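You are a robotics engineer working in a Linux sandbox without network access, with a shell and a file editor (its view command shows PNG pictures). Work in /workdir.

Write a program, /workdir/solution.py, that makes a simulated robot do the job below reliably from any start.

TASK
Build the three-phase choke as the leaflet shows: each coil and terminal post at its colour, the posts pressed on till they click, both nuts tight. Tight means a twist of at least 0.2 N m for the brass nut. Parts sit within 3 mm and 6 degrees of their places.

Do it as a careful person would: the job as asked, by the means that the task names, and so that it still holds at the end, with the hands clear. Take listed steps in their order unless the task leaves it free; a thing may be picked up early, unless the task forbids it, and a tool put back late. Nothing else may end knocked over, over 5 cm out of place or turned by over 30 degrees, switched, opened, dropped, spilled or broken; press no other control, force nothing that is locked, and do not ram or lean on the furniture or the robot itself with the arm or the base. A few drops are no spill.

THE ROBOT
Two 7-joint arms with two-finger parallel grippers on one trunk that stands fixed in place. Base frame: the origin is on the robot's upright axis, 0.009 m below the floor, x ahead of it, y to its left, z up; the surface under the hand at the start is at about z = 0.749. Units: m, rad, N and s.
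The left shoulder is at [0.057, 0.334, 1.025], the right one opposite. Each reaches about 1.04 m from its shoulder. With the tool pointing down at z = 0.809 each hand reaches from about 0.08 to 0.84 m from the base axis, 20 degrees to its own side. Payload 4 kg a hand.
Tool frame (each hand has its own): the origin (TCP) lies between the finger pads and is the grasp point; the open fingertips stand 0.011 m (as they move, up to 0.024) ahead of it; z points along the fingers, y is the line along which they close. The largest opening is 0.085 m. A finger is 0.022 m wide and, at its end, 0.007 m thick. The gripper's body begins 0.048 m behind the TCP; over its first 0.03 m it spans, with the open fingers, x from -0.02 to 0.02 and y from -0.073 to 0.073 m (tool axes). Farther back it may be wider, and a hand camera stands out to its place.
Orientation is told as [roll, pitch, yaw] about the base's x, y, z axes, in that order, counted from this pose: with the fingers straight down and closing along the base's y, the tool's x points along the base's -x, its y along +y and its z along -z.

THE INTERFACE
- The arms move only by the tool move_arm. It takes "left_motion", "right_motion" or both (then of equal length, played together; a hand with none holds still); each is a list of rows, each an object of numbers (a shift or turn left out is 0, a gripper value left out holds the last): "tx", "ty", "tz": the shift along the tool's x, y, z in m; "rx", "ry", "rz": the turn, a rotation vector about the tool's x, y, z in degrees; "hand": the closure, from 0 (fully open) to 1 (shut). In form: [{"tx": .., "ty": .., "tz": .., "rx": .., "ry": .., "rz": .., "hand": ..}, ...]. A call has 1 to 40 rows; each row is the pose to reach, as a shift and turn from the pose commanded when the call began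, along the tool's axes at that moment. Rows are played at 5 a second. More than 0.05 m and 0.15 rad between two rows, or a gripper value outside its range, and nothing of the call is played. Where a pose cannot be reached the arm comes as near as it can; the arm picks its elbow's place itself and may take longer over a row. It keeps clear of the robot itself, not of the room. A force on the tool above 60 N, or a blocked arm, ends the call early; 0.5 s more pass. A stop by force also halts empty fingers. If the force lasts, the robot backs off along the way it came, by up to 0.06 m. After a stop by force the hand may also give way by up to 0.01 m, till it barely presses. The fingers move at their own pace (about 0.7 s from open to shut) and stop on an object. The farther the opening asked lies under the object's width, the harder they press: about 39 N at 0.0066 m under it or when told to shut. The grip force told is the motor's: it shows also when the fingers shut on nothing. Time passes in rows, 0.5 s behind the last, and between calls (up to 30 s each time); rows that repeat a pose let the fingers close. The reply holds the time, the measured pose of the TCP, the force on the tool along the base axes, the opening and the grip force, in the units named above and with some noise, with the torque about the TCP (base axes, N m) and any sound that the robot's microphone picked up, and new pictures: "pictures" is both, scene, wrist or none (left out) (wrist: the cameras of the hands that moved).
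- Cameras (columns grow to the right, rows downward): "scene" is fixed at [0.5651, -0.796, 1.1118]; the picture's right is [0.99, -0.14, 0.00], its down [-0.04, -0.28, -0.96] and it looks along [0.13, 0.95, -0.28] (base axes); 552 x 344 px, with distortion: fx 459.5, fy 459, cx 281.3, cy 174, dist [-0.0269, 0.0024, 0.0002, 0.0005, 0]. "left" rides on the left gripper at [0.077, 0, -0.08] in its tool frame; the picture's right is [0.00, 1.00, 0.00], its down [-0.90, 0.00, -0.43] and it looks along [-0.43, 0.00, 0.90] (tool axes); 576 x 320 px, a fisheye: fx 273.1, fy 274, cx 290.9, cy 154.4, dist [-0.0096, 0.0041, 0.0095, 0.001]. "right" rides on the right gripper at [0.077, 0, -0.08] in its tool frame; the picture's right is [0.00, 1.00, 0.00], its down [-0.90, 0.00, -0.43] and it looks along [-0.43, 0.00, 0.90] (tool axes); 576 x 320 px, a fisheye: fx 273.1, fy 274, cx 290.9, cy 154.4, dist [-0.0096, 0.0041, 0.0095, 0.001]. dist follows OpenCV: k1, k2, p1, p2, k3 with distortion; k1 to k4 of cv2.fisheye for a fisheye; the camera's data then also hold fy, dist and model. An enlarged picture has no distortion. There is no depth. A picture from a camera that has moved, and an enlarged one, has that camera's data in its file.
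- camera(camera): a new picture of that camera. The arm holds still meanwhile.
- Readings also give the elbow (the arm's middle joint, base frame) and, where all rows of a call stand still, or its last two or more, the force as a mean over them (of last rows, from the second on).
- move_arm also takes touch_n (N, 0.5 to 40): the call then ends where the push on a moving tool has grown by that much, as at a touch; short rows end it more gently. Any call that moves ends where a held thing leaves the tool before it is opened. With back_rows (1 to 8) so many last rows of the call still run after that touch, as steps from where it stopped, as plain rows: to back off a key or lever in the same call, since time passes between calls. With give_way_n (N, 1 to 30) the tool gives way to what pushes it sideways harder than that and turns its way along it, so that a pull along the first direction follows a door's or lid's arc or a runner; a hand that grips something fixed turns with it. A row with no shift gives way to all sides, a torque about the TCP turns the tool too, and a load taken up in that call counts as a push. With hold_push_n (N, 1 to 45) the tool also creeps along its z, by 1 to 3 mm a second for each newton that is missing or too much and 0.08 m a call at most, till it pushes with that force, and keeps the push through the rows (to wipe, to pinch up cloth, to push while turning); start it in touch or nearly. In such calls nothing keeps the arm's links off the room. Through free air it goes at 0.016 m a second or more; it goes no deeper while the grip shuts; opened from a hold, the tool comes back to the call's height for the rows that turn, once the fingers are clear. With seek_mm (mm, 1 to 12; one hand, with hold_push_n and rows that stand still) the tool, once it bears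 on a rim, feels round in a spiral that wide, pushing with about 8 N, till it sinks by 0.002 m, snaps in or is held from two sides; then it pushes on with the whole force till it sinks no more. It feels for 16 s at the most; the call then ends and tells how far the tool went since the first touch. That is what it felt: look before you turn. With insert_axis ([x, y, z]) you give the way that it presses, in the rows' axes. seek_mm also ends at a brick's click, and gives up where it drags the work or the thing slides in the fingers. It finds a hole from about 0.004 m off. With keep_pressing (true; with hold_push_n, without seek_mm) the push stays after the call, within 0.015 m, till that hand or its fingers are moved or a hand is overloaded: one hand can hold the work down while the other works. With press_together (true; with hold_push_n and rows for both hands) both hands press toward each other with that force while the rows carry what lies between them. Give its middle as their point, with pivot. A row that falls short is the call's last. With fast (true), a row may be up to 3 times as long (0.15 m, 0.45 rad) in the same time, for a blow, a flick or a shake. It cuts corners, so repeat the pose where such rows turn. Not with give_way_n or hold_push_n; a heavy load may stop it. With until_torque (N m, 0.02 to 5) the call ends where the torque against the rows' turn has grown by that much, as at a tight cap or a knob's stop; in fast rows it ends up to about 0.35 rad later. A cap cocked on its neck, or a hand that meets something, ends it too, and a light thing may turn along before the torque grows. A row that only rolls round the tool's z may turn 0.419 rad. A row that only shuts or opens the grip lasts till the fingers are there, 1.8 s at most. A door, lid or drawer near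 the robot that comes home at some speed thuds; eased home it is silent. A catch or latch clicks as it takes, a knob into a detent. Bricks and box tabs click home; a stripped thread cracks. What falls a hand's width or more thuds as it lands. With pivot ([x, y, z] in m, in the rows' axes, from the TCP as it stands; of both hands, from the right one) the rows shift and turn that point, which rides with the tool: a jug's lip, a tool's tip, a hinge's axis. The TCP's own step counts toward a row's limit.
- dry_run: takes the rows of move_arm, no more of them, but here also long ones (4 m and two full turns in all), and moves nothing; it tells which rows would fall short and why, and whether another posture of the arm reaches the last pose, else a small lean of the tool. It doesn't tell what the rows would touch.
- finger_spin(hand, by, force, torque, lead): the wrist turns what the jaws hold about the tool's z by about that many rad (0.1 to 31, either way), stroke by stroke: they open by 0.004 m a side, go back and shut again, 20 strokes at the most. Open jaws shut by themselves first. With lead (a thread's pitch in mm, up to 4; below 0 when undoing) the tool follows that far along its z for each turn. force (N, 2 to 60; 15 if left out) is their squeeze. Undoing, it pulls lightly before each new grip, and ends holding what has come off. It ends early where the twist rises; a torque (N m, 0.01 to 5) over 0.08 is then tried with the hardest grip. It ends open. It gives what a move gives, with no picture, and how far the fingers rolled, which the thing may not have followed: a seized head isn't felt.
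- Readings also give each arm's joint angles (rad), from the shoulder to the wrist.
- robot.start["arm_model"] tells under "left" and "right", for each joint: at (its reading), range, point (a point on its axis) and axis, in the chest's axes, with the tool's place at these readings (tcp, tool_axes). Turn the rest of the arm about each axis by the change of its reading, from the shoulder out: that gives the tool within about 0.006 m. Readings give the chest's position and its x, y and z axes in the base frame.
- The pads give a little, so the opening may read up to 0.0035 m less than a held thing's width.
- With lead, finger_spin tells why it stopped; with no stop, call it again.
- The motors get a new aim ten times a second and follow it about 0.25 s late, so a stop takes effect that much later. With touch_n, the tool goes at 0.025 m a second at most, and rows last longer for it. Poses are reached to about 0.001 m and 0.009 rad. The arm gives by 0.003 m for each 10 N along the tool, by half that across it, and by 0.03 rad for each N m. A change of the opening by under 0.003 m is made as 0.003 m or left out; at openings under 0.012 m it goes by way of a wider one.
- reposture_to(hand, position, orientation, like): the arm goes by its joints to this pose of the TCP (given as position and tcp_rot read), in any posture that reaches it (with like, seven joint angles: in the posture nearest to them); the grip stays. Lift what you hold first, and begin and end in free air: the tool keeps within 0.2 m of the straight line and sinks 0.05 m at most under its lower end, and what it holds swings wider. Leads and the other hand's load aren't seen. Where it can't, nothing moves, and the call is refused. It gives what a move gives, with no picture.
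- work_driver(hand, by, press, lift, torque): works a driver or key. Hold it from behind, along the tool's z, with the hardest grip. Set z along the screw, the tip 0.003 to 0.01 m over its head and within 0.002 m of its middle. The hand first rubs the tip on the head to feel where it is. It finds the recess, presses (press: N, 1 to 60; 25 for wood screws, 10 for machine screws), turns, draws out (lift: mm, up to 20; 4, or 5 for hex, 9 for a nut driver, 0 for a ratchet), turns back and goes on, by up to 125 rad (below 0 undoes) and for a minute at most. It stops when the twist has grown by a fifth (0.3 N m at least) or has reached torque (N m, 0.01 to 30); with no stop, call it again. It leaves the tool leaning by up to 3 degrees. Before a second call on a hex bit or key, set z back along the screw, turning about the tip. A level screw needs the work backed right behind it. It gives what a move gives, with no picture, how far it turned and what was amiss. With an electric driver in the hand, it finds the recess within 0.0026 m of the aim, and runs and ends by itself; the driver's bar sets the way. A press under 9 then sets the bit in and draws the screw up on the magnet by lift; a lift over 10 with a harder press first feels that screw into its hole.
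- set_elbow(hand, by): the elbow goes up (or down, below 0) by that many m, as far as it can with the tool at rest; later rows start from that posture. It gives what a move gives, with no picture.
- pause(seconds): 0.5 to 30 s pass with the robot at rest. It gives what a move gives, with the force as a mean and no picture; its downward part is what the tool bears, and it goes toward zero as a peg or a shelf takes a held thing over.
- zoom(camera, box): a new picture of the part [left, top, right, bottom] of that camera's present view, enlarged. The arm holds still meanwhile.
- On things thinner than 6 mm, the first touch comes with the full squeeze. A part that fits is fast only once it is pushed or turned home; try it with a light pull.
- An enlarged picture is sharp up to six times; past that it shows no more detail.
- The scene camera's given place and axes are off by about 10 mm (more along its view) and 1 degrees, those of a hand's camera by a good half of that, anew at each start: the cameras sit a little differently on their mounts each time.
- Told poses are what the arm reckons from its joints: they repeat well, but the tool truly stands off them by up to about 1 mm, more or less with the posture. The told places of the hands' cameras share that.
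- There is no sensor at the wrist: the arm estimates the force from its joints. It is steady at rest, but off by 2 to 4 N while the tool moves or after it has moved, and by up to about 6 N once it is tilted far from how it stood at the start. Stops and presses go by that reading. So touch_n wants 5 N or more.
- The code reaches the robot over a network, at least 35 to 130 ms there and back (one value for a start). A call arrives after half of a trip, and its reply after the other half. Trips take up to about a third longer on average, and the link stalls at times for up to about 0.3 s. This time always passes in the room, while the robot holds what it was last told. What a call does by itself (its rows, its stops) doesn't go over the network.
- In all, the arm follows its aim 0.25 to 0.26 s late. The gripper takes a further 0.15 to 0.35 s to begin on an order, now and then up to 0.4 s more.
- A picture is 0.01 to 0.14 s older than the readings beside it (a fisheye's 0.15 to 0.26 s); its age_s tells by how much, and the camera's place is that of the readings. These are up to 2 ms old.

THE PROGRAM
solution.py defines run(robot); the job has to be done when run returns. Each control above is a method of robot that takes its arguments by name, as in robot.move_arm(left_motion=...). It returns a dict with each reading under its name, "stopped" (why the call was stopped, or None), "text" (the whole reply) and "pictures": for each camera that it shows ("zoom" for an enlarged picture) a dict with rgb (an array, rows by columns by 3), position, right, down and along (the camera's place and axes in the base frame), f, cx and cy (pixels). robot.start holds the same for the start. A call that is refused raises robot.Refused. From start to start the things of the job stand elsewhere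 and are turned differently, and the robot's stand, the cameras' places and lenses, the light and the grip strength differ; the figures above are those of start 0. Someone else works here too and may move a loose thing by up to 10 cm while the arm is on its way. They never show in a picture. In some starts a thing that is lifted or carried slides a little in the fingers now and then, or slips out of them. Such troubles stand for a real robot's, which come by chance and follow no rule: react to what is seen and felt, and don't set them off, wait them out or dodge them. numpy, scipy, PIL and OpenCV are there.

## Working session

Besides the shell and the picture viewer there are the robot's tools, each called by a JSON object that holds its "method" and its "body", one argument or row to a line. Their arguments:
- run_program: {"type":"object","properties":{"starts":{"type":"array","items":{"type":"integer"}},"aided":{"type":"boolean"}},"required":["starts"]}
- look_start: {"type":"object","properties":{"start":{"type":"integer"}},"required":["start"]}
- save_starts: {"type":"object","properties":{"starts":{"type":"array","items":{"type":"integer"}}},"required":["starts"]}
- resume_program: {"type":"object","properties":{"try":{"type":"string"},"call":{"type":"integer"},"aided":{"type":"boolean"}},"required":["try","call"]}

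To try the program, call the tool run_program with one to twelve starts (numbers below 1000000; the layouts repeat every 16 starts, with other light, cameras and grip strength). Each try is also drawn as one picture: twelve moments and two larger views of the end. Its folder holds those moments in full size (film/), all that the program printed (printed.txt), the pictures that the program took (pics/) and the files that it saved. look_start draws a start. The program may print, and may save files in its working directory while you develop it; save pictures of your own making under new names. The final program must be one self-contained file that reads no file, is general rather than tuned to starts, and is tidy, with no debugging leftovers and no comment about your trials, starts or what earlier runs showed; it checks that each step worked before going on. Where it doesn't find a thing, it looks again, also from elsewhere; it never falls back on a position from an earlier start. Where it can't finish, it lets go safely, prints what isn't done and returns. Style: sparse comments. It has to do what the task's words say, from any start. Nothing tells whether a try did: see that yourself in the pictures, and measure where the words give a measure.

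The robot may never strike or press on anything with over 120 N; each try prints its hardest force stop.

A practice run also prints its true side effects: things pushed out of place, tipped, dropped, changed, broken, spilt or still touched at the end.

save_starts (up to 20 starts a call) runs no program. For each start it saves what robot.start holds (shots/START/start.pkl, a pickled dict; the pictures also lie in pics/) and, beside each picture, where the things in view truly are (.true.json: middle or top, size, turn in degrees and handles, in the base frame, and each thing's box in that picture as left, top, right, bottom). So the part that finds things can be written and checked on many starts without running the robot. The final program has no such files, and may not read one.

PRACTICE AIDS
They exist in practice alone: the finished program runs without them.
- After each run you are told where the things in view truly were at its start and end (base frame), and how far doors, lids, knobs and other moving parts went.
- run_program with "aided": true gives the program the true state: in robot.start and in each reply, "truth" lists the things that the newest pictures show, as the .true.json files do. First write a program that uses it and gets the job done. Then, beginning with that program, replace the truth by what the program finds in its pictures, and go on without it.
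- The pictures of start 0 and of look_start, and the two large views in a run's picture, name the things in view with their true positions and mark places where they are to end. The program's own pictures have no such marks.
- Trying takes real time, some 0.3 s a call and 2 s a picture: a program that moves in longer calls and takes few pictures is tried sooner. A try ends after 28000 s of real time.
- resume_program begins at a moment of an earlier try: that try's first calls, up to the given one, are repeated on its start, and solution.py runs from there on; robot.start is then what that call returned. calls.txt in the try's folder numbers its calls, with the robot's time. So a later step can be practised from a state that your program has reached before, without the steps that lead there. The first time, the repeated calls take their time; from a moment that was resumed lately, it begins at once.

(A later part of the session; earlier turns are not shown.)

```bash
cd /workdir && cat dev/job.py
```

```text
from hands import *

# ---------------------------------------------------------------- the job

THREAD_PITCH, NUT_TORQUE, POST_PUSH = 1.25, 0.35, 50.0
PECKS = [radius * MM * np.array([np.cos(angle), np.sin(angle), 0]) for radius, count in ((0.8, 6), (1.7, 8))
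         for angle in QUARTER + np.arange(count) * 2 * np.pi / count]

# Heights in mm: of the seat over the table, and over the seat: where the part enters, and where it may come to rest.
Fitting = namedtuple("Fitting", "seat entry rest mark")
FITTINGS = {SLEEVE: Fitting(FLOOR_Z, ROD_Z - FLOOR_Z, 2, ROD_TOP), PACK: Fitting(FLOOR_Z, LEG_Z - FLOOR_Z, 2, None),
            COIL: Fitting(WALL_Z, LEG_Z - WALL_Z, 2, LEG_TOP), YOKE: Fitting(LEG_Z, 3, 2, None),
            BAR: Fitting(YOKE_Z - BAR_LIP, ROD_Z - YOKE_Z, 2, None), NUT: Fitting(BAR_Z, ROD_Z - BAR_Z, 10, ROD_TOP),
            POST: Fitting(BAR_Z, PIN_HEIGHT, 4.5, PIN_TOP)}


class Choke(Handler):
    def survey(self):
        for arm in self.arms:
            if length(arm.joints - POSTURES[arm.name]) > 1.5:
                arm.unwind(self.rest_pose(arm))
            arm.go(self.rest_pose(arm))
            arm.calibrate()
        missing = self.bench.take_stock(self.overviews())
        if missing:
            raise Trouble("not found: " + ", ".join(missing))

    def workable(self, site, margin):
        """Whether a hand can stand upright over each rod of a foot that stands here."""
        spots = place(site, [(x * MM, 0, ROD_Z * MM + 0.032) for x in (-ROD_X, ROD_X)]) + (margin, 0, 0)
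        return all(any(arm.strain(tool_pose(spot)) < np.inf for arm in self.arms) for spot in spots)

    def choose_site(self):
        """Where the foot stands, or else the nearest place to that where its nuts can be turned."""
        bench, frame = self.bench, self.bench.foot.frame
        if self.workable(frame, 0.003):
            return frame
        relief = Relief(bench.holders.values(), bench.table, 0.015)
        for shift, turn in sorted(product(lattice((0.16, 0.06, 0), 0.004), np.arange(-4, 5) * 0.1),
                                  key=lambda move: length(move[0]) + 0.03 * abs(move[1])):
            site = shifted(turned(frame, turn), shift)
            if self.workable(site, 0.006) and relief.rise(bench.footprint(FOOT, site)) < 0:
                return site
        raise Trouble("the foot stands out of reach")

    def prepare_site(self):
        """Move aside what would be hemmed in by the choke as it grows, then bring the foot to its site."""
        bench, foot, site = self.bench, self.bench.foot, self.choose_site()
        base, choke = (Relief([(shape, site)], bench.table, 0.007) for shape in (FOOT.shape, block_shape(93, 28, ROD_Z)))
        bench.reserved = [(block_shape(113, 68, ROD_Z), site)]
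        for part in bench.parts:
            hand = place(part.frame @ part.kind.grasps[0].frame, hand_shape(0.05).skin)
            if part is not foot and (base.rise(bench.footprint(part.kind, part.frame)) > 0 or part.kind is BAR and choke.rise(hand) > 0):
                places = islice(self.free_places(part, part.centre(), [flat(0, 0, 0, yaw_of(part.frame))]), 30)
                goal = next((goal for goal in places if self.plan(part, part.frame, [goal], 0.035)), None)
                if goal is not None:
                    self.move(part, goal)
        if site is not foot.frame:
            self.move(foot, site)

    def take_aim(self, seat, rise):
        """Look at the held part and at where it goes. Gives its seated pose."""
        bench, foot, fitting = self.bench, self.bench.foot, FITTINGS[self.load.kind]
        above = shifted(foot.frame @ seat @ inverse(self.held), UP * rise)
        top = pose(UP * fitting.entry * MM)
        bearers = [foot] + bench.of(PACK) + bench.of(BAR)
        if fitting.mark:
            self.travel(self.lookout(above, fitting.mark, foot.frame @ seat @ top, *bearers))
        else:
            self.travel(self.lookout(above, FOOT.shape, foot.frame, foot))
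        self.locate_load()
        seen = self.locate(foot)
        if seen is None:
            raise Mishap("the foot has moved")
        goal = seen @ seat
        if fitting.mark:
            sight = self.sight_of(fitting.mark, goal @ top, *bearers)
            score, mark = best_fit([sight], [goal @ top], lattice((0.003, 0.003, 0), 0.3 * MM), 0.4 * MM,
                                   (0.002, 0.002, 0.0002, 1e-4, 1e-4, 1e-4), goal @ top)
            note("  mark", round(score, 2), np.round((mark - goal @ top)[:3, 3] * 1e3, 2))  #dbg
            show("mark", [sight], mark)  #dbg
            if score > 0.5:
                goal = mark @ inverse(top)
        return goal

    def lower(self, goal, rise, aside):
        """Lower the held part to its goal, trying the spots all round wherever it lands on a rim.

        Gives whether it got there; if not, it has slid in the fingers.
        """
        arm, tool, rest = self.arm, goal @ inverse(self.held), FITTINGS[self.load.kind].rest * MM
        above = shifted(tool, goal[:3, 2] * rise + aside)
        self.travel(above)
        if self.locate_load():
            return False
        arm.settle(above, self.held[:3, 3])
        if aside.any() and not arm.sink(tool[2, 3] + 0.003):
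            arm.shift(-aside, 0.001)
        middle = arm.aim[:3, 3]
        for peck in PECKS:
            touched = arm.sink(tool[2, 3] - 0.004, 0.01)
            note("  sank", round((arm.tool - tool)[2, 3] * 1e3, 1), np.round((arm.tool[:2, 3] - middle[:2]) * 1e3, 1), arm.force)  #dbg
            slid = not (touched and (arm.tool - tool)[2, 3] < rest) and self.locate_load()
            if (arm.tool @ self.held - goal)[2, 3] < rest:
                return True
            if slid:
                arm.shift(UP * (above - arm.aim)[2, 3], 0.005)
                return False
            spot = middle + self.bench.foot.frame[:3, :3] @ peck
            raised = shifted(arm.aim, UP * 0.002)
            arm.glide([raised, pose((*spot[:2], raised[2, 3]), raised[:3, :3])])
        raise Mishap(f"the {self.load} does not go in")

    def insert(self, part, seat, aside):
        """Fetch a part and lower it into its seat; it comes down beside it by aside, to keep clear of its neighbour."""
        foot = self.bench.foot
        rise = (FITTINGS[part.kind].entry + 7) * MM
        goals = [foot.frame @ seat @ turn for turn in part.kind.turns]
        goal = self.fetch(part, goals, rise if part.kind is NUT else max(rise, 0.04), part.kind is NUT)
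        goal = self.take_aim(inverse(foot.frame) @ goal, rise)
        if not any(self.lower(goal, rise, aside * MM * foot.frame[:3, 1]) for _ in range(4)):
            raise Mishap(f"the {part} keeps sliding in the fingers")
        part.frame, part.built = self.arm.tool @ self.held, True

    def sits(self, part, seat, height):
        """Whether a part is seen at its seat, or at most this far above it."""
        part.built = True
        seen = self.locate(part) is not None
        offset = (inverse(self.bench.foot.frame) @ part.frame - seat)[:3, 3]
        part.built = seen and length(offset - UP * np.clip(offset[2], 0, height)) < 0.0027
        return part.built

    def build_in(self, part, x=0.0, y=0.0, yaw=0.0, aside=0.0):
        foot, fitting = self.bench.foot, FITTINGS[part.kind]
        seat = flat(x * MM, y * MM, fitting.seat * MM, yaw)
        for _ in range(6):
            try:
                if not part.built:
                    self.insert(part, seat, aside)
                if part.kind is NUT:
                    self.start_nut(part)
                elif part.kind is POST:
                    self.press_home(part)
                elif self.load:
                    self.release()
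                if self.sits(part, seat, 0):
                    return
            except Mishap as mishap:
                note("MISHAP", mishap, self.load and mm(self.arm.tool @ self.held))  #dbg
                if self.recover():
                    fell, part.frame = part.frame, foot.frame @ seat
                    if length((fell - part.frame)[:2, 3]) > 0.006 or not self.sits(part, seat, (fitting.rest - 2) * MM):
                        part.frame = fell
                        self.search(part)
        raise Trouble(f"the {part} would not go in")

    def squeeze_core(self, width, heading):
        """Line the three packs up by closing the fingers on their middle legs."""
        bench = self.bench
        seat, reliefs = pose(UP * FLOOR_Z * MM), (bench.relief(0.002),) * 2
        cost, arm, grasp = min(((grasp.cost + 0.3 * (arm is not self.arm)
                                 + self.effort(arm, bench.foot.frame @ seat @ grasp.frame, grasp.width, 0.045, reliefs), arm, grasp)
                                for arm in self.arms for grasp in grasps(width, 48, (heading, heading + np.pi), middle=65)),
                               key=lambda option: option[0])
        note("squeeze", cost, arm.name, hl(arm, bench.foot.frame @ grasp.frame))  #dbg
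        self.use(arm)
        self.travel(shifted(bench.foot.frame @ seat @ grasp.frame, UP * 0.045), grasp.width + FINGER_ROOM)
        seen = self.locate(bench.foot)
        tool = (bench.foot.frame if seen is None else seen) @ seat @ grasp.frame
        arm.settle(shifted(tool, UP * 0.04))
        arm.sink(tool[2, 3])
        arm.set_width(grasp.width - 0.012)
        note("  squeezed", arm.width, arm.force, mm(inverse(tool) @ arm.tool))  #dbg
        arm.set_width(grasp.width + 0.008)
        self.lift(0.042)

    def reach_for(self, part, upright=False):
        plan = self.plan(part, part.frame, [part.frame @ turn for turn in part.kind.turns], 0, upright)
        if plan is None:
            raise Trouble(f"the {part} is out of reach")
        return plan

    def turn_nut(self, nut, angle):
        """One spell of turning with the fingers round the nut. Gives whether it came tight."""
        self.load = None
        rolled, tight = self.arm.spin(angle, THREAD_PITCH, NUT_TORQUE)
        note("  spun", round(angle, 1), rolled, tight, hl(self.arm, self.arm.tool), np.round((self.arm.tool - nut.frame)[:3, 3] * 1e3, 1))  #dbg
        nut.frame = shifted(nut.frame, -UP * np.copysign(rolled, angle) / (2 * np.pi) * THREAD_PITCH * MM)
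        self.back_off(nut)
        return tight

    def start_nut(self, nut):
        if self.load:
            self.turn_nut(nut, 12)
        self.screw(nut, 0.7)

    def screw(self, nut, gap):
        """Turn a nut until it stands this many mm over its seat. Gives whether it came tight before that."""
        for _ in range(10):
            if self.approach(nut, self.reach_for(nut, True)):
                height = (nut.frame[2, 3] - self.bench.table) / MM - BAR_Z
                angle = (height - gap) / THREAD_PITCH * 2 * np.pi
                note("  nut height", round(height, 2))  #dbg
                if abs(angle) < 2:
                    self.back_off(nut)
                    return False
                if self.turn_nut(nut, np.clip(angle, -31, 31)):
                    return True
        raise Trouble("a nut does not run on its thread")

    def press_home(self, post):
        for _ in range(4):
            if self.load or self.grip(post, self.reach_for(post)):
                sounds = len(self.arm.heard)
                self.arm.press(POST_PUSH)
                self.release()
                if [sound for sound in self.arm.heard[sounds:] if sound in ("snap", "pop")][-1:] == ["snap"]:
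                    return
        raise Trouble(f"the {post} does not click")

    def build(self):
        bench = self.bench
        self.survey()
        self.prepare_site()
        foot = bench.foot

        def from_left(kind):
            return sorted(bench.of(kind), key=lambda part: part.frame[:3, 3] @ foot.frame[:3, 0])

        def by_colour(kind):
            return sorted(bench.of(kind), key=lambda part: foot.colours.index(part.colours[0]))

        for sleeve, x in zip(from_left(SLEEVE), (-ROD_X, ROD_X)):
            self.build_in(sleeve, x)
        far = np.sign(foot.frame[0, 1])
        packs = sorted(bench.of(PACK), key=lambda part: part.frame[0, 3])
        for pack, y, aside in zip(packs, (11, 0.9, -10.1), (-2.5, -2.5, 0)):
            self.build_in(pack, y=far * y, aside=far * aside)
        self.squeeze_core(20, QUARTER)
        self.squeeze_core(30, 0)
        for coil, x in zip(by_colour(COIL), (-LEG_X, 0, LEG_X)):
            self.build_in(coil, x)
        self.build_in(bench.of(YOKE)[0])
        bar = bench.of(BAR)[0]
        self.build_in(bar, yaw=0 if bar.colours == foot.colours else np.pi)
        nuts = from_left(NUT)
        for nut, x in zip(nuts, (-ROD_X, ROD_X)):
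            self.build_in(nut, x)
        for nut in nuts[::-1]:
            note("tight", self.screw(nut, -3))  #dbg
        for post, x in zip(by_colour(POST), (-PIN_X, 0, PIN_X)):
            self.build_in(post, x)
        self.travel(self.rest_pose(self.arm))


def run(robot):
    robot = Spy(robot)  #dbg
    choke = Choke(robot)
    try:
        choke.build()
    except Trouble as trouble:
        print("Not done:", trouble)
```

```bash
cd /workdir && cat dev/hands.py
```

```text
from world import *

# ---------------------------------------------------------------- handling parts

FINGER_ROOM, RAKE_WIDTH = 0.012, 0.06
Plan = namedtuple("Plan", "cost arm width hold start goal")


def cheapest(options):
    return min(options, key=lambda option: option[0], default=(np.inf, None))


class Handler:
    """Finds, picks, carries and sets down parts, with one arm at work at a time."""

    def __init__(self, robot):
        self.robot, self.bench = robot, Bench()
        self.arms = [Arm(robot, "left"), Arm(robot, "right")]
        self.arm, self.load, self.held, self.held_width = self.arms[0], None, None, 0.0

    @staticmethod
    def rest_pose(arm):
        return tool_pose((0.33, arm.side * 0.42, 1.05), arm.side * 0.1)

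    def use(self, arm):
        if arm is not self.arm:
            self.travel(self.rest_pose(self.arm))
            self.arm = arm

    def bulk(self, width=None):
        """Points all over the hand and its load, in the tool frame."""
        points = hand_shape(round(max(width or 0, self.arm.width), 3), True).skin
        return np.vstack([points, place(self.held, self.load.kind.shape.skin)]) if self.load else points

    def travel(self, target, width=None):
        """Go to a pose, over all that stands on the table."""
        arm, points = self.arm, self.bulk(width)
        narrow, wide = (self.bench.relief(margin, self.load) for margin in (0.003, 0.018))
        line = path = [arm.aim] + arm.between(arm.aim, target, 0.02)
        heights = np.array([frame[2, 3] for frame in line])
        for _ in range(2):
            needs = []
            for frame in path:
                spots = place(frame, points)
                away = min(length((frame - end)[:2, 3]) for end in (arm.aim, target))
                rise = (narrow if away < 0.03 else wide).rise(spots) + (0.005 if away < 0.03 else 0.015)
                needs.append(frame[2, 3] + max(rise, self.bench.table + min(away, 0.065) - spots[:, 2].min()))
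            heights = np.maximum(heights, maximum_filter1d(needs, 3))
            heights = np.minimum(np.maximum.accumulate(heights), np.maximum.accumulate(heights[::-1])[::-1])
            path = [arm.pulled_in(shifted(frame, UP * (height - frame[2, 3]))) for frame, height in zip(line, heights)]
        corners = [arm.aim] + path[:1] + path + path[-1:] + [arm.pulled_in(target)]
        arm.glide([frame for a, b in zip(corners, corners[1:]) for frame in arm.between(a, b, 0.025)], width)

    # ------------------------------------------------------------ looking

    def overview(self, arm, spot, reach, aside=0.0):
        self.use(arm)
        spot = np.r_[spot[:2], self.bench.table]
        self.travel(arm.vantage(spot, max(2.25 * reach, 0.3), aside), None if self.load else WIDEST)
        return arm.look(spot + reach * np.array([(1, 0, 0), (-1, 0, 0), (0, 1, 0), (0, -1, 0)]))

    def overviews(self, aside=0.0):
        return [self.overview(arm, (x, arm.side * y), 0.19, aside) for arm in self.arms
                for x, y in ((0.5, 0.24), (0.78, 0.24), (0.75, 0), (0.5, 0))]

    def close_up(self, points, margin=0.012):
        return self.arm.look(np.vstack([points + margin * way for way in np.r_[np.eye(3), -np.eye(3)]]))

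    def sight_of(self, shape, frame, *ignored):
        """A new close-up of a shape at about this pose."""
        view = self.close_up(place(frame, shape.skin))
        load = [(self.load.kind.shape, view.tool @ self.held)] if self.load else []
        return Sight(view, shape, None, self.bench.around(frame, self.load, *ignored) + load)

    def lookout(self, tool, shape, frame, *ignored):
        """A pose near this one from which the camera sees a shape past the hand and its load."""
        arm, relief, bulk = self.arm, self.bench.relief(0.006, self.load), self.bulk()
        points = place(frame, shape.points[::len(shape.points) // 120 + 1])
        others = self.bench.around(frame, self.load, *ignored)
        options = [(0.01, tool)]
        for shift in lattice((0.09, 0.09, 0.036), 0.018) + UP * 0.036:
            spot = shifted(tool, shift)
            if arm.strain(spot) < np.inf and relief.rise(place(spot, bulk)) < -0.005:
                camera = spot @ arm.mount
                seen = place(inverse(camera), points)
                clear = (np.abs(seen[:, :2]) < seen[:, 2:] * (1.0, 0.5)).all(1)
                for other, at in others + [(hand_shape(round(arm.width, 3)), spot), (self.load.kind.shape, spot @ self.held)]:
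                    back = inverse(at)
                    clear &= ~other.hides(place(back, camera[:3, 3]), place(back, points), 0.002)
                options.append((clear.mean(), spot))
        most = max(share for share, _ in options)
        share, spot = max(options, key=lambda option: option[0] / most - 3 * length((option[1] - tool)[:3, 3]))
        note("  lookout", np.round((spot - tool)[:3, 3] * 1e3), round(share, 2))  #dbg
        return spot

    @staticmethod
    def fit_knurl(sight, frame, spread):
        """A nut's pose, made exact by its teeth."""
        if abs(frame[2, 2]) < 0.98:
            return frame
        sight.shape = KNURL
        fits = [refine([sight], frame @ flat(0, 0, 0, turn), (*spread[:5], 0.2), None, (0.9, 0.6, 0.5, 0.3))
                for turn in np.arange(4) * np.pi / 48]
        fit = max(fits, key=lambda fit: quality([sight], fit))
        note("    knurl", round(quality([sight], fit), 2), mm(inverse(frame) @ fit))  #dbg
        return fit @ flat(0, 0, 0, yaw_of(inverse(fit) @ frame)) if quality([sight], fit) > 0.6 else frame

    def locate(self, part):
        """Fit a part anew near where it was. Gives its pose as seen, or None if it is not there."""
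        bench, kind = self.bench, part.kind
        sight = self.sight_of(kind.shape, part.frame, part)
        reach, spread = (0.01, 0.01, 0), bench.leeway(kind, part.frame)
        if kind is FOOT:
            spread = (0.02, 0.02, 0.001, 0.003, 0.003, 0.2)
        elif part.built:
            reach, spread = (0.005, 0.005, 0.008), (0.002, 0.002, 0.005, 0.01, 0.01, spread[5])
        turns = (0,) if spread[5] < 0.01 else (0, -0.03, 0.03, -0.06, 0.06)
        frames = [turned(part.frame, turn) for turn in turns]
        score, frame = best_fit([sight], frames, lattice(reach, 1.2 * MM), MM, spread, part.frame, 3)
        note("  locate", part, round(score, 2), round(sight.exposure(frame), 2), "moved", mm(inverse(part.frame) @ frame), "at", mm(frame))  #dbg
        show(str(part), [sight], frame)  #dbg
        if score < 0.5:
            return None
        if kind is NUT:
            frame = self.fit_knurl(sight, frame, spread)
        bench.put(part, pose(frame[:3, 3], turned(part.frame, turn_of(frame @ inverse(part.frame))[2])[:3, :3]))
        seen = tint([sight], frame)
        if kind.looks == "coloured" and seen and not part.built:
            for twin in bench.of(kind):
                if twin.colours == [colour_name(seen[0])] and not twin.built:
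                    twin.frame, part.frame = part.frame, twin.frame
        return frame

    def locate_load(self):
        """Fit the held part's pose in the hand. Gives whether it has slid."""
        kind, arm = self.load.kind, self.arm
        view = self.close_up(place(arm.tool @ self.held, kind.shape.skin), 0.006)
        sights = [Sight(view, kind.shape, view.tool)]
        frames = [pose(turn=(0, tip, 0)) @ self.held for tip in np.arange(-6, 7) * 0.03]
        spread = (0.004, 0.0004, 0.004, 0.006, 0.1, 0.006)
        score, held = best_fit(sights, frames, lattice((0.008, 0, 0.012), MM), 0.8 * MM, spread, self.held)
        note("  in hand", self.load, round(score, 2), "moved", np.round((held - self.held)[:3, 3] * 1e3, 2), np.round(turn_of(held @ inverse(self.held)) * 1e3))  #dbg
        show("held " + str(self.load), sights, held)  #dbg
        if score < 0.4:
            raise Mishap(f"the {self.load} has shifted in the hand")
        if kind is NUT:
            held = self.fit_knurl(sights[0], held, spread)
        slid = np.abs(place(held, kind.shape.skin) - place(self.held, kind.shape.skin)).max() > 1.5 * MM
        if not slid:
            spread = (0.001, 0.0004, 0.0004, 0.005, 0.006, 0.006)
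            held = refine(sights, held, spread, self.held, (0.8, 0.5))
        self.held = held
        return slid

    def search(self, part):
        """Find a part that is no longer where it was."""
        bench, spot = self.bench, part.centre()
        ignored = [other for other in bench.parts if other is part or (part.kind is FOOT and other.built)]
        part.built = False
        for wide, aside in ((False, 0.0), (True, 0.0), (True, 0.7)):
            if wide:
                found = bench.candidates(part.kind, self.overviews(aside), *WORK_AREA, ignored, True)
            else:
                views = [self.overview(self.arm, spot, 0.17, turn) for turn in (0.0, 0.9)]
                found = bench.candidates(part.kind, views, spot, (0.15, 0.15), ignored, True)
            note("  search", part, *(f"{other} {other.score:.2f} {mm(other.frame)};" for other in found[:3]))  #dbg
            found = [other for other in found if other.score > 0.62 and other.likeness(part.colours[0]) > 0.55]
            if found:
                other = max(found, key=lambda other: other.likeness(part.colours[0]))
                reversed_bar = part.kind is BAR and other.colours != part.colours
                return bench.put(part, other.frame @ flat(0, 0, 0, np.pi * reversed_bar))
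        raise Trouble(f"the {part} is nowhere to be seen")

    # ------------------------------------------------------------ planning

    def effort(self, arm, tool, width, rise, reliefs):
        """The cost of bringing the open hand down to a pose from this far above it."""
        if abs(tool[2, 1]) > 0.12 or tool[2, 2] > -0.6:
            return np.inf
        cost = max(arm.strain(tool), arm.strain(shifted(tool, UP * rise)))
        if cost == np.inf:
            return np.inf
        points = place(tool, hand_shape(round(width + FINGER_ROOM, 3), True).skin)
        if reliefs[0].rise(points) > -0.0005:
            return np.inf
        way = tool[:3, 3] - arm.shoulder
        askew = abs(arm.heading(tool)[0] - np.arctan2(way[1], way[0]) - 0.3 * arm.side)
        return cost + 0.6 * (reliefs[1].rise(points) > 0) + 0.08 * askew ** 2

    @staticmethod
    def headroom(part, frame, hold, width):
        """How far above its grasp the open hand is clear of the part."""
        lowest = place(frame @ hold, hand_shape(round(width + FINGER_ROOM, 3)).skin)[:, 2].min()
        return 0.035 if part.kind is FOOT else place(frame, part.kind.shape.skin)[:, 2].max() + 0.01 - lowest

    def plan(self, part, start, goals, rise, upright=False):
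        """The best arm and grasp to take a part from one pose to any of the goals, or None."""
        kind, bench, best = part.kind, self.bench, None
        rest = bench.solids(part)
        roomy = Relief(rest, bench.table, 0.009)
        at_start = Relief(rest + [(kind.shape, start)], bench.table, 0.003), roomy
        at_goal = bench.relief(0.003, part, *(other for other in bench.of(PACK) if kind is PACK and other.built)), roomy
        for grasp, arm in product(kind.grasps[:1] if upright else kind.grasps, self.arms):
            if best and grasp.cost > best.cost:
                break
            starts = [start @ turn for turn in kind.symmetries if (start @ turn @ grasp.frame)[2, 2] < -0.6]
            room = max((self.headroom(part, frame, grasp.frame, grasp.width) for frame in starts[:3]), default=0)
            cost, frame = cheapest((self.effort(arm, frame @ grasp.frame, grasp.width, room, at_start), frame) for frame in starts)
            if cost < np.inf:
                more, goal = cheapest((self.effort(arm, goal @ grasp.frame, grasp.width, rise, at_goal), goal) for goal in goals)
                cost += grasp.cost + more + 0.1 * (arm is not self.arm)
                if cost < (best.cost if best else np.inf):
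                    best = Plan(cost, arm, grasp.width, grasp.frame, frame, goal)
        return best

    def free_places(self, part, near, ways):
        """Poses on the bare table, within the spread of the kit, where a part has room; the nearest first."""
        bench = self.bench
        relief = Relief(bench.solids(part) + bench.reserved, bench.table, 0.022)
        for spot in sorted(lattice((0.3, 0.3, 0), 0.02)[:, :2], key=length) + near[:2]:
            if cv2.pointPolygonTest(bench.spread, tuple(spot), False) > 0:
                frames = (shifted(way, (*spot, bench.table)) for way in ways)
                yield from (frame for frame in frames if relief.rise(bench.footprint(part.kind, frame)) < 0)

    def route(self, part, start, goals, rise, upright, stops):
        """The first plan of a way to a goal on which the part is set down and taken anew so many times, or None."""
        if not stops:
            return self.plan(part, start, goals, rise, upright)
        kind, yaw = part.kind, yaw_of(goals[0])
        standing = [flat(0, 0, 0, yaw + turn) for turn in ((0,) if kind.round else (0, 0.5, -0.5))]
        lying = [flat(0, 0, 0, k * np.pi / 4) @ fall for k in range(8) for fall in kind.falls if fall[2, 2] > -0.5]
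        for ways in (standing, lying) if tilt_of(start) > 1 else (standing,):
            for frame in islice(self.free_places(part, goals[0][:3, 3] - (0.12, 0, 0), ways), 0, 200, 5):
                plan = self.plan(part, start, [frame @ turn for turn in kind.symmetries], 0.04)
                if plan and self.route(part, frame, goals, rise, upright, stops - 1):
                    return plan
        return None

    # ------------------------------------------------------------ picking and setting down

    def approach(self, part, plan):
        """Bring the open fingers round a part. Gives whether they got there; if not, the plan has to be made anew."""
        self.use(plan.arm)
        arm = plan.arm
        before = part.frame = plan.start
        rise = UP * self.headroom(part, before, plan.hold, plan.width)
        self.travel(shifted(before @ plan.hold, rise), plan.width + FINGER_ROOM)
        if self.locate(part) is None:
            self.search(part)
            return False
        if length((part.frame - before)[:3, 3]) > 0.006:
            return False
        tool = part.frame @ plan.hold
        arm.settle(shifted(tool, rise), (0, 0, 0.01))
        if arm.sink(tool[2, 3]):
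            short = arm.tool[2, 3] - tool[2, 3]
            note("  touched", round(short * 1e3, 1))  #dbg
            arm.shift(UP * 0.002 if short < 0.003 else rise - UP * short)
            return short < 0.003
        return True

    def grip(self, part, plan):
        """Gives whether the fingers now hold the part."""
        if not self.approach(part, plan):
            return False
        arm = self.arm
        arm.set_width(max(plan.width - 0.012, 0))
        note("  grip", arm.width, arm.force, "off", mm(inverse(part.frame @ plan.hold) @ arm.tool))  #dbg
        if not -0.0045 < arm.width - plan.width < 0.002:
            arm.set_width(plan.width + FINGER_ROOM)
            self.back_off(part)
            return False
        self.load, self.held, self.held_width = part, inverse(arm.tool) @ part.frame, plan.width
        self.held = pose((0, -(self.held @ plan.hold)[1, 3], 0)) @ self.held
        return True

    def lift(self, height):
        self.arm.go(self.arm.pulled_in(shifted(self.arm.aim, UP * height)), None, 0.006)

    def release(self):
        """Let go of the held part and draw the hand up clear of it."""
        arm, part = self.arm, self.load
        part.frame, self.load = arm.tool @ self.held, None
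        arm.set_width(self.held_width + 0.01)
        self.back_off(part)

    def back_off(self, part):
        self.lift(self.headroom(part, part.frame, inverse(part.frame) @ self.arm.tool, self.arm.width - FINGER_ROOM))

    def set_down(self, goal):
        """Stand the held part on the table."""
        arm, part = self.arm, self.load
        self.travel(shifted(goal @ inverse(self.held), UP * 0.02))
        self.locate_load()
        tool = goal @ inverse(self.held)
        arm.settle(shifted(tool, UP * 0.01))
        arm.sink(tool[2, 3] - 0.006)
        note("  set down", mm(inverse(goal) @ arm.tool @ self.held), arm.force)  #dbg
        self.release()
        part.frame = goal

    def plan_rake(self, part, goals, rise):
        """A plan to draw the yoke nearer with the fingertips behind it, to where it can be picked up; or None."""
        ahead = np.sign(part.frame[0, 1])
        edge = flat(0, ahead * 0.015, 0.02, ahead * QUARTER)
        tips = pose((-0.011, 0, 0.01 - tip_depth(RAKE_WIDTH)))
        relief, best = self.bench.relief(0.008, part), None
        for arm in self.arms:
            holds = (edge @ tool_pose((0, 0, 0), 0, lean) @ tips for lean in np.arange(0.3, 0.9, 0.05))
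            hold = next((hold for hold in holds if arm.strain(shifted(part.frame @ hold, (0.008, 0, 0.02))) < np.inf), None)
            if hold is None:
                continue
            swept = np.vstack([hand_shape(RAKE_WIDTH, True).skin, place(inverse(hold), part.kind.shape.skin + 0.002 * UP)])
            for distance, turn, veer in product(np.arange(2, 18) * 0.015, (0, 0.25, -0.25, 0.5, -0.5), (0, 0.15, -0.15)):
                cost = 4 * distance + abs(turn) + abs(veer) + 2 * tilt_of(hold @ pose(turn=DOWNWARD))
                goal = shifted(turned(part.frame, turn), turned(part.frame @ edge, turn / 2 + veer)[:3, 0] * -distance)
                if abs(turn) > distance / 0.15 or (best and cost > best.cost) or any(
                        relief.rise(place(frame, swept)) > 0 or arm.strain(frame) == np.inf
                        for frame in arm.between(goal @ hold, part.frame @ hold, 0.01) + [goal @ hold]):
                    continue
                onward = [self.plan(part, shifted(goal, (error, 0, 0)), goals, rise) for error in (-0.005, 0.005)]
                if all(onward) and (not best or cost + onward[1].cost < best.cost):
                    best = Plan(cost + onward[1].cost, arm, RAKE_WIDTH, hold, part.frame, goal)
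        return best

    def rake(self, part, plan):
        self.use(plan.arm)
        arm, behind = plan.arm, 0.002 * part.frame[:3, 1] * np.sign(part.frame[0, 1])
        note("rake", arm.name, round(plan.cost, 2), hl(arm, part.frame @ plan.hold), mm(inverse(part.frame) @ plan.goal))  #dbg
        self.travel(shifted(part.frame @ plan.hold, behind + 0.016 * UP), plan.width)
        if self.locate(part) is None:
            return self.search(part)
        tool = part.frame @ plan.hold
        arm.settle(shifted(tool, behind + 0.016 * UP))
        if not arm.sink(tool[2, 3]):
            arm.go(plan.goal @ plan.hold, None, 0.006)
            part.frame = plan.goal
            arm.shift(behind)
        self.lift(0.02)

    def fetch(self, part, goals, rise, upright=False):
        """Get a part into a hand that can take it to one of the goals. Gives that goal."""
        for _ in range(10):
            for stops in (1, 2, 3) if tilt_of(part.frame) > 1 else (0, 1):
                plan = self.route(part, part.frame, goals, rise, upright, stops)
                if plan:
                    break
            else:
                plan = part.kind is YOKE and self.plan_rake(part, goals, rise)
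                if not plan:
                    raise Trouble(f"the {part} is out of reach")
                self.rake(part, plan)
                continue
            note("plan", part, f"relay{stops} " + mm(plan.goal) if stops else "direct", plan.arm.name, round(plan.cost, 2), hl(plan.arm, plan.start @ plan.hold), hl(plan.arm, plan.goal @ plan.hold))  #dbg
            if self.grip(part, plan):
                self.lift(0.025)
                if not stops:
                    return plan.goal
                self.set_down(plan.goal)
        raise Trouble(f"the {part} could not be picked up")

    def move(self, part, goal):
        note("move", part, mm(inverse(part.frame) @ goal))  #dbg
        self.set_down(self.fetch(part, [goal], 0.035))
        if self.locate(part) is None:
            self.search(part)

    def recover(self):
        """After a mishap: get the hand clear and put down what it still holds. Gives the part that fell, if one did."""
        arm, part = self.arm, self.load
        arm.play([arm.aim] * 3)
        if part:
            part.frame, part.built = arm.tool @ self.held, False
        if part and arm.width < self.held_width - 0.0045:
            self.load = None
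        self.lift(max(self.bench.relief(0.002, part).rise(place(arm.tool, self.bulk())), 0) + 0.01)
        if not self.load:
            return part
        ways = [flat(0, 0, 0, turn_of(part.frame @ inverse(way))[2]) @ way for way in [np.eye(4)] + part.kind.falls]
        reliefs = (self.bench.relief(0.005, part),) * 2
        for goal in self.free_places(part, part.centre() - (0.08, 0, 0), ways):
            if self.effort(arm, goal @ inverse(self.held), self.held_width, 0.04, reliefs) < np.inf:
                return self.set_down(goal)
        raise Trouble(f"there is no room to put the {part} down")
```

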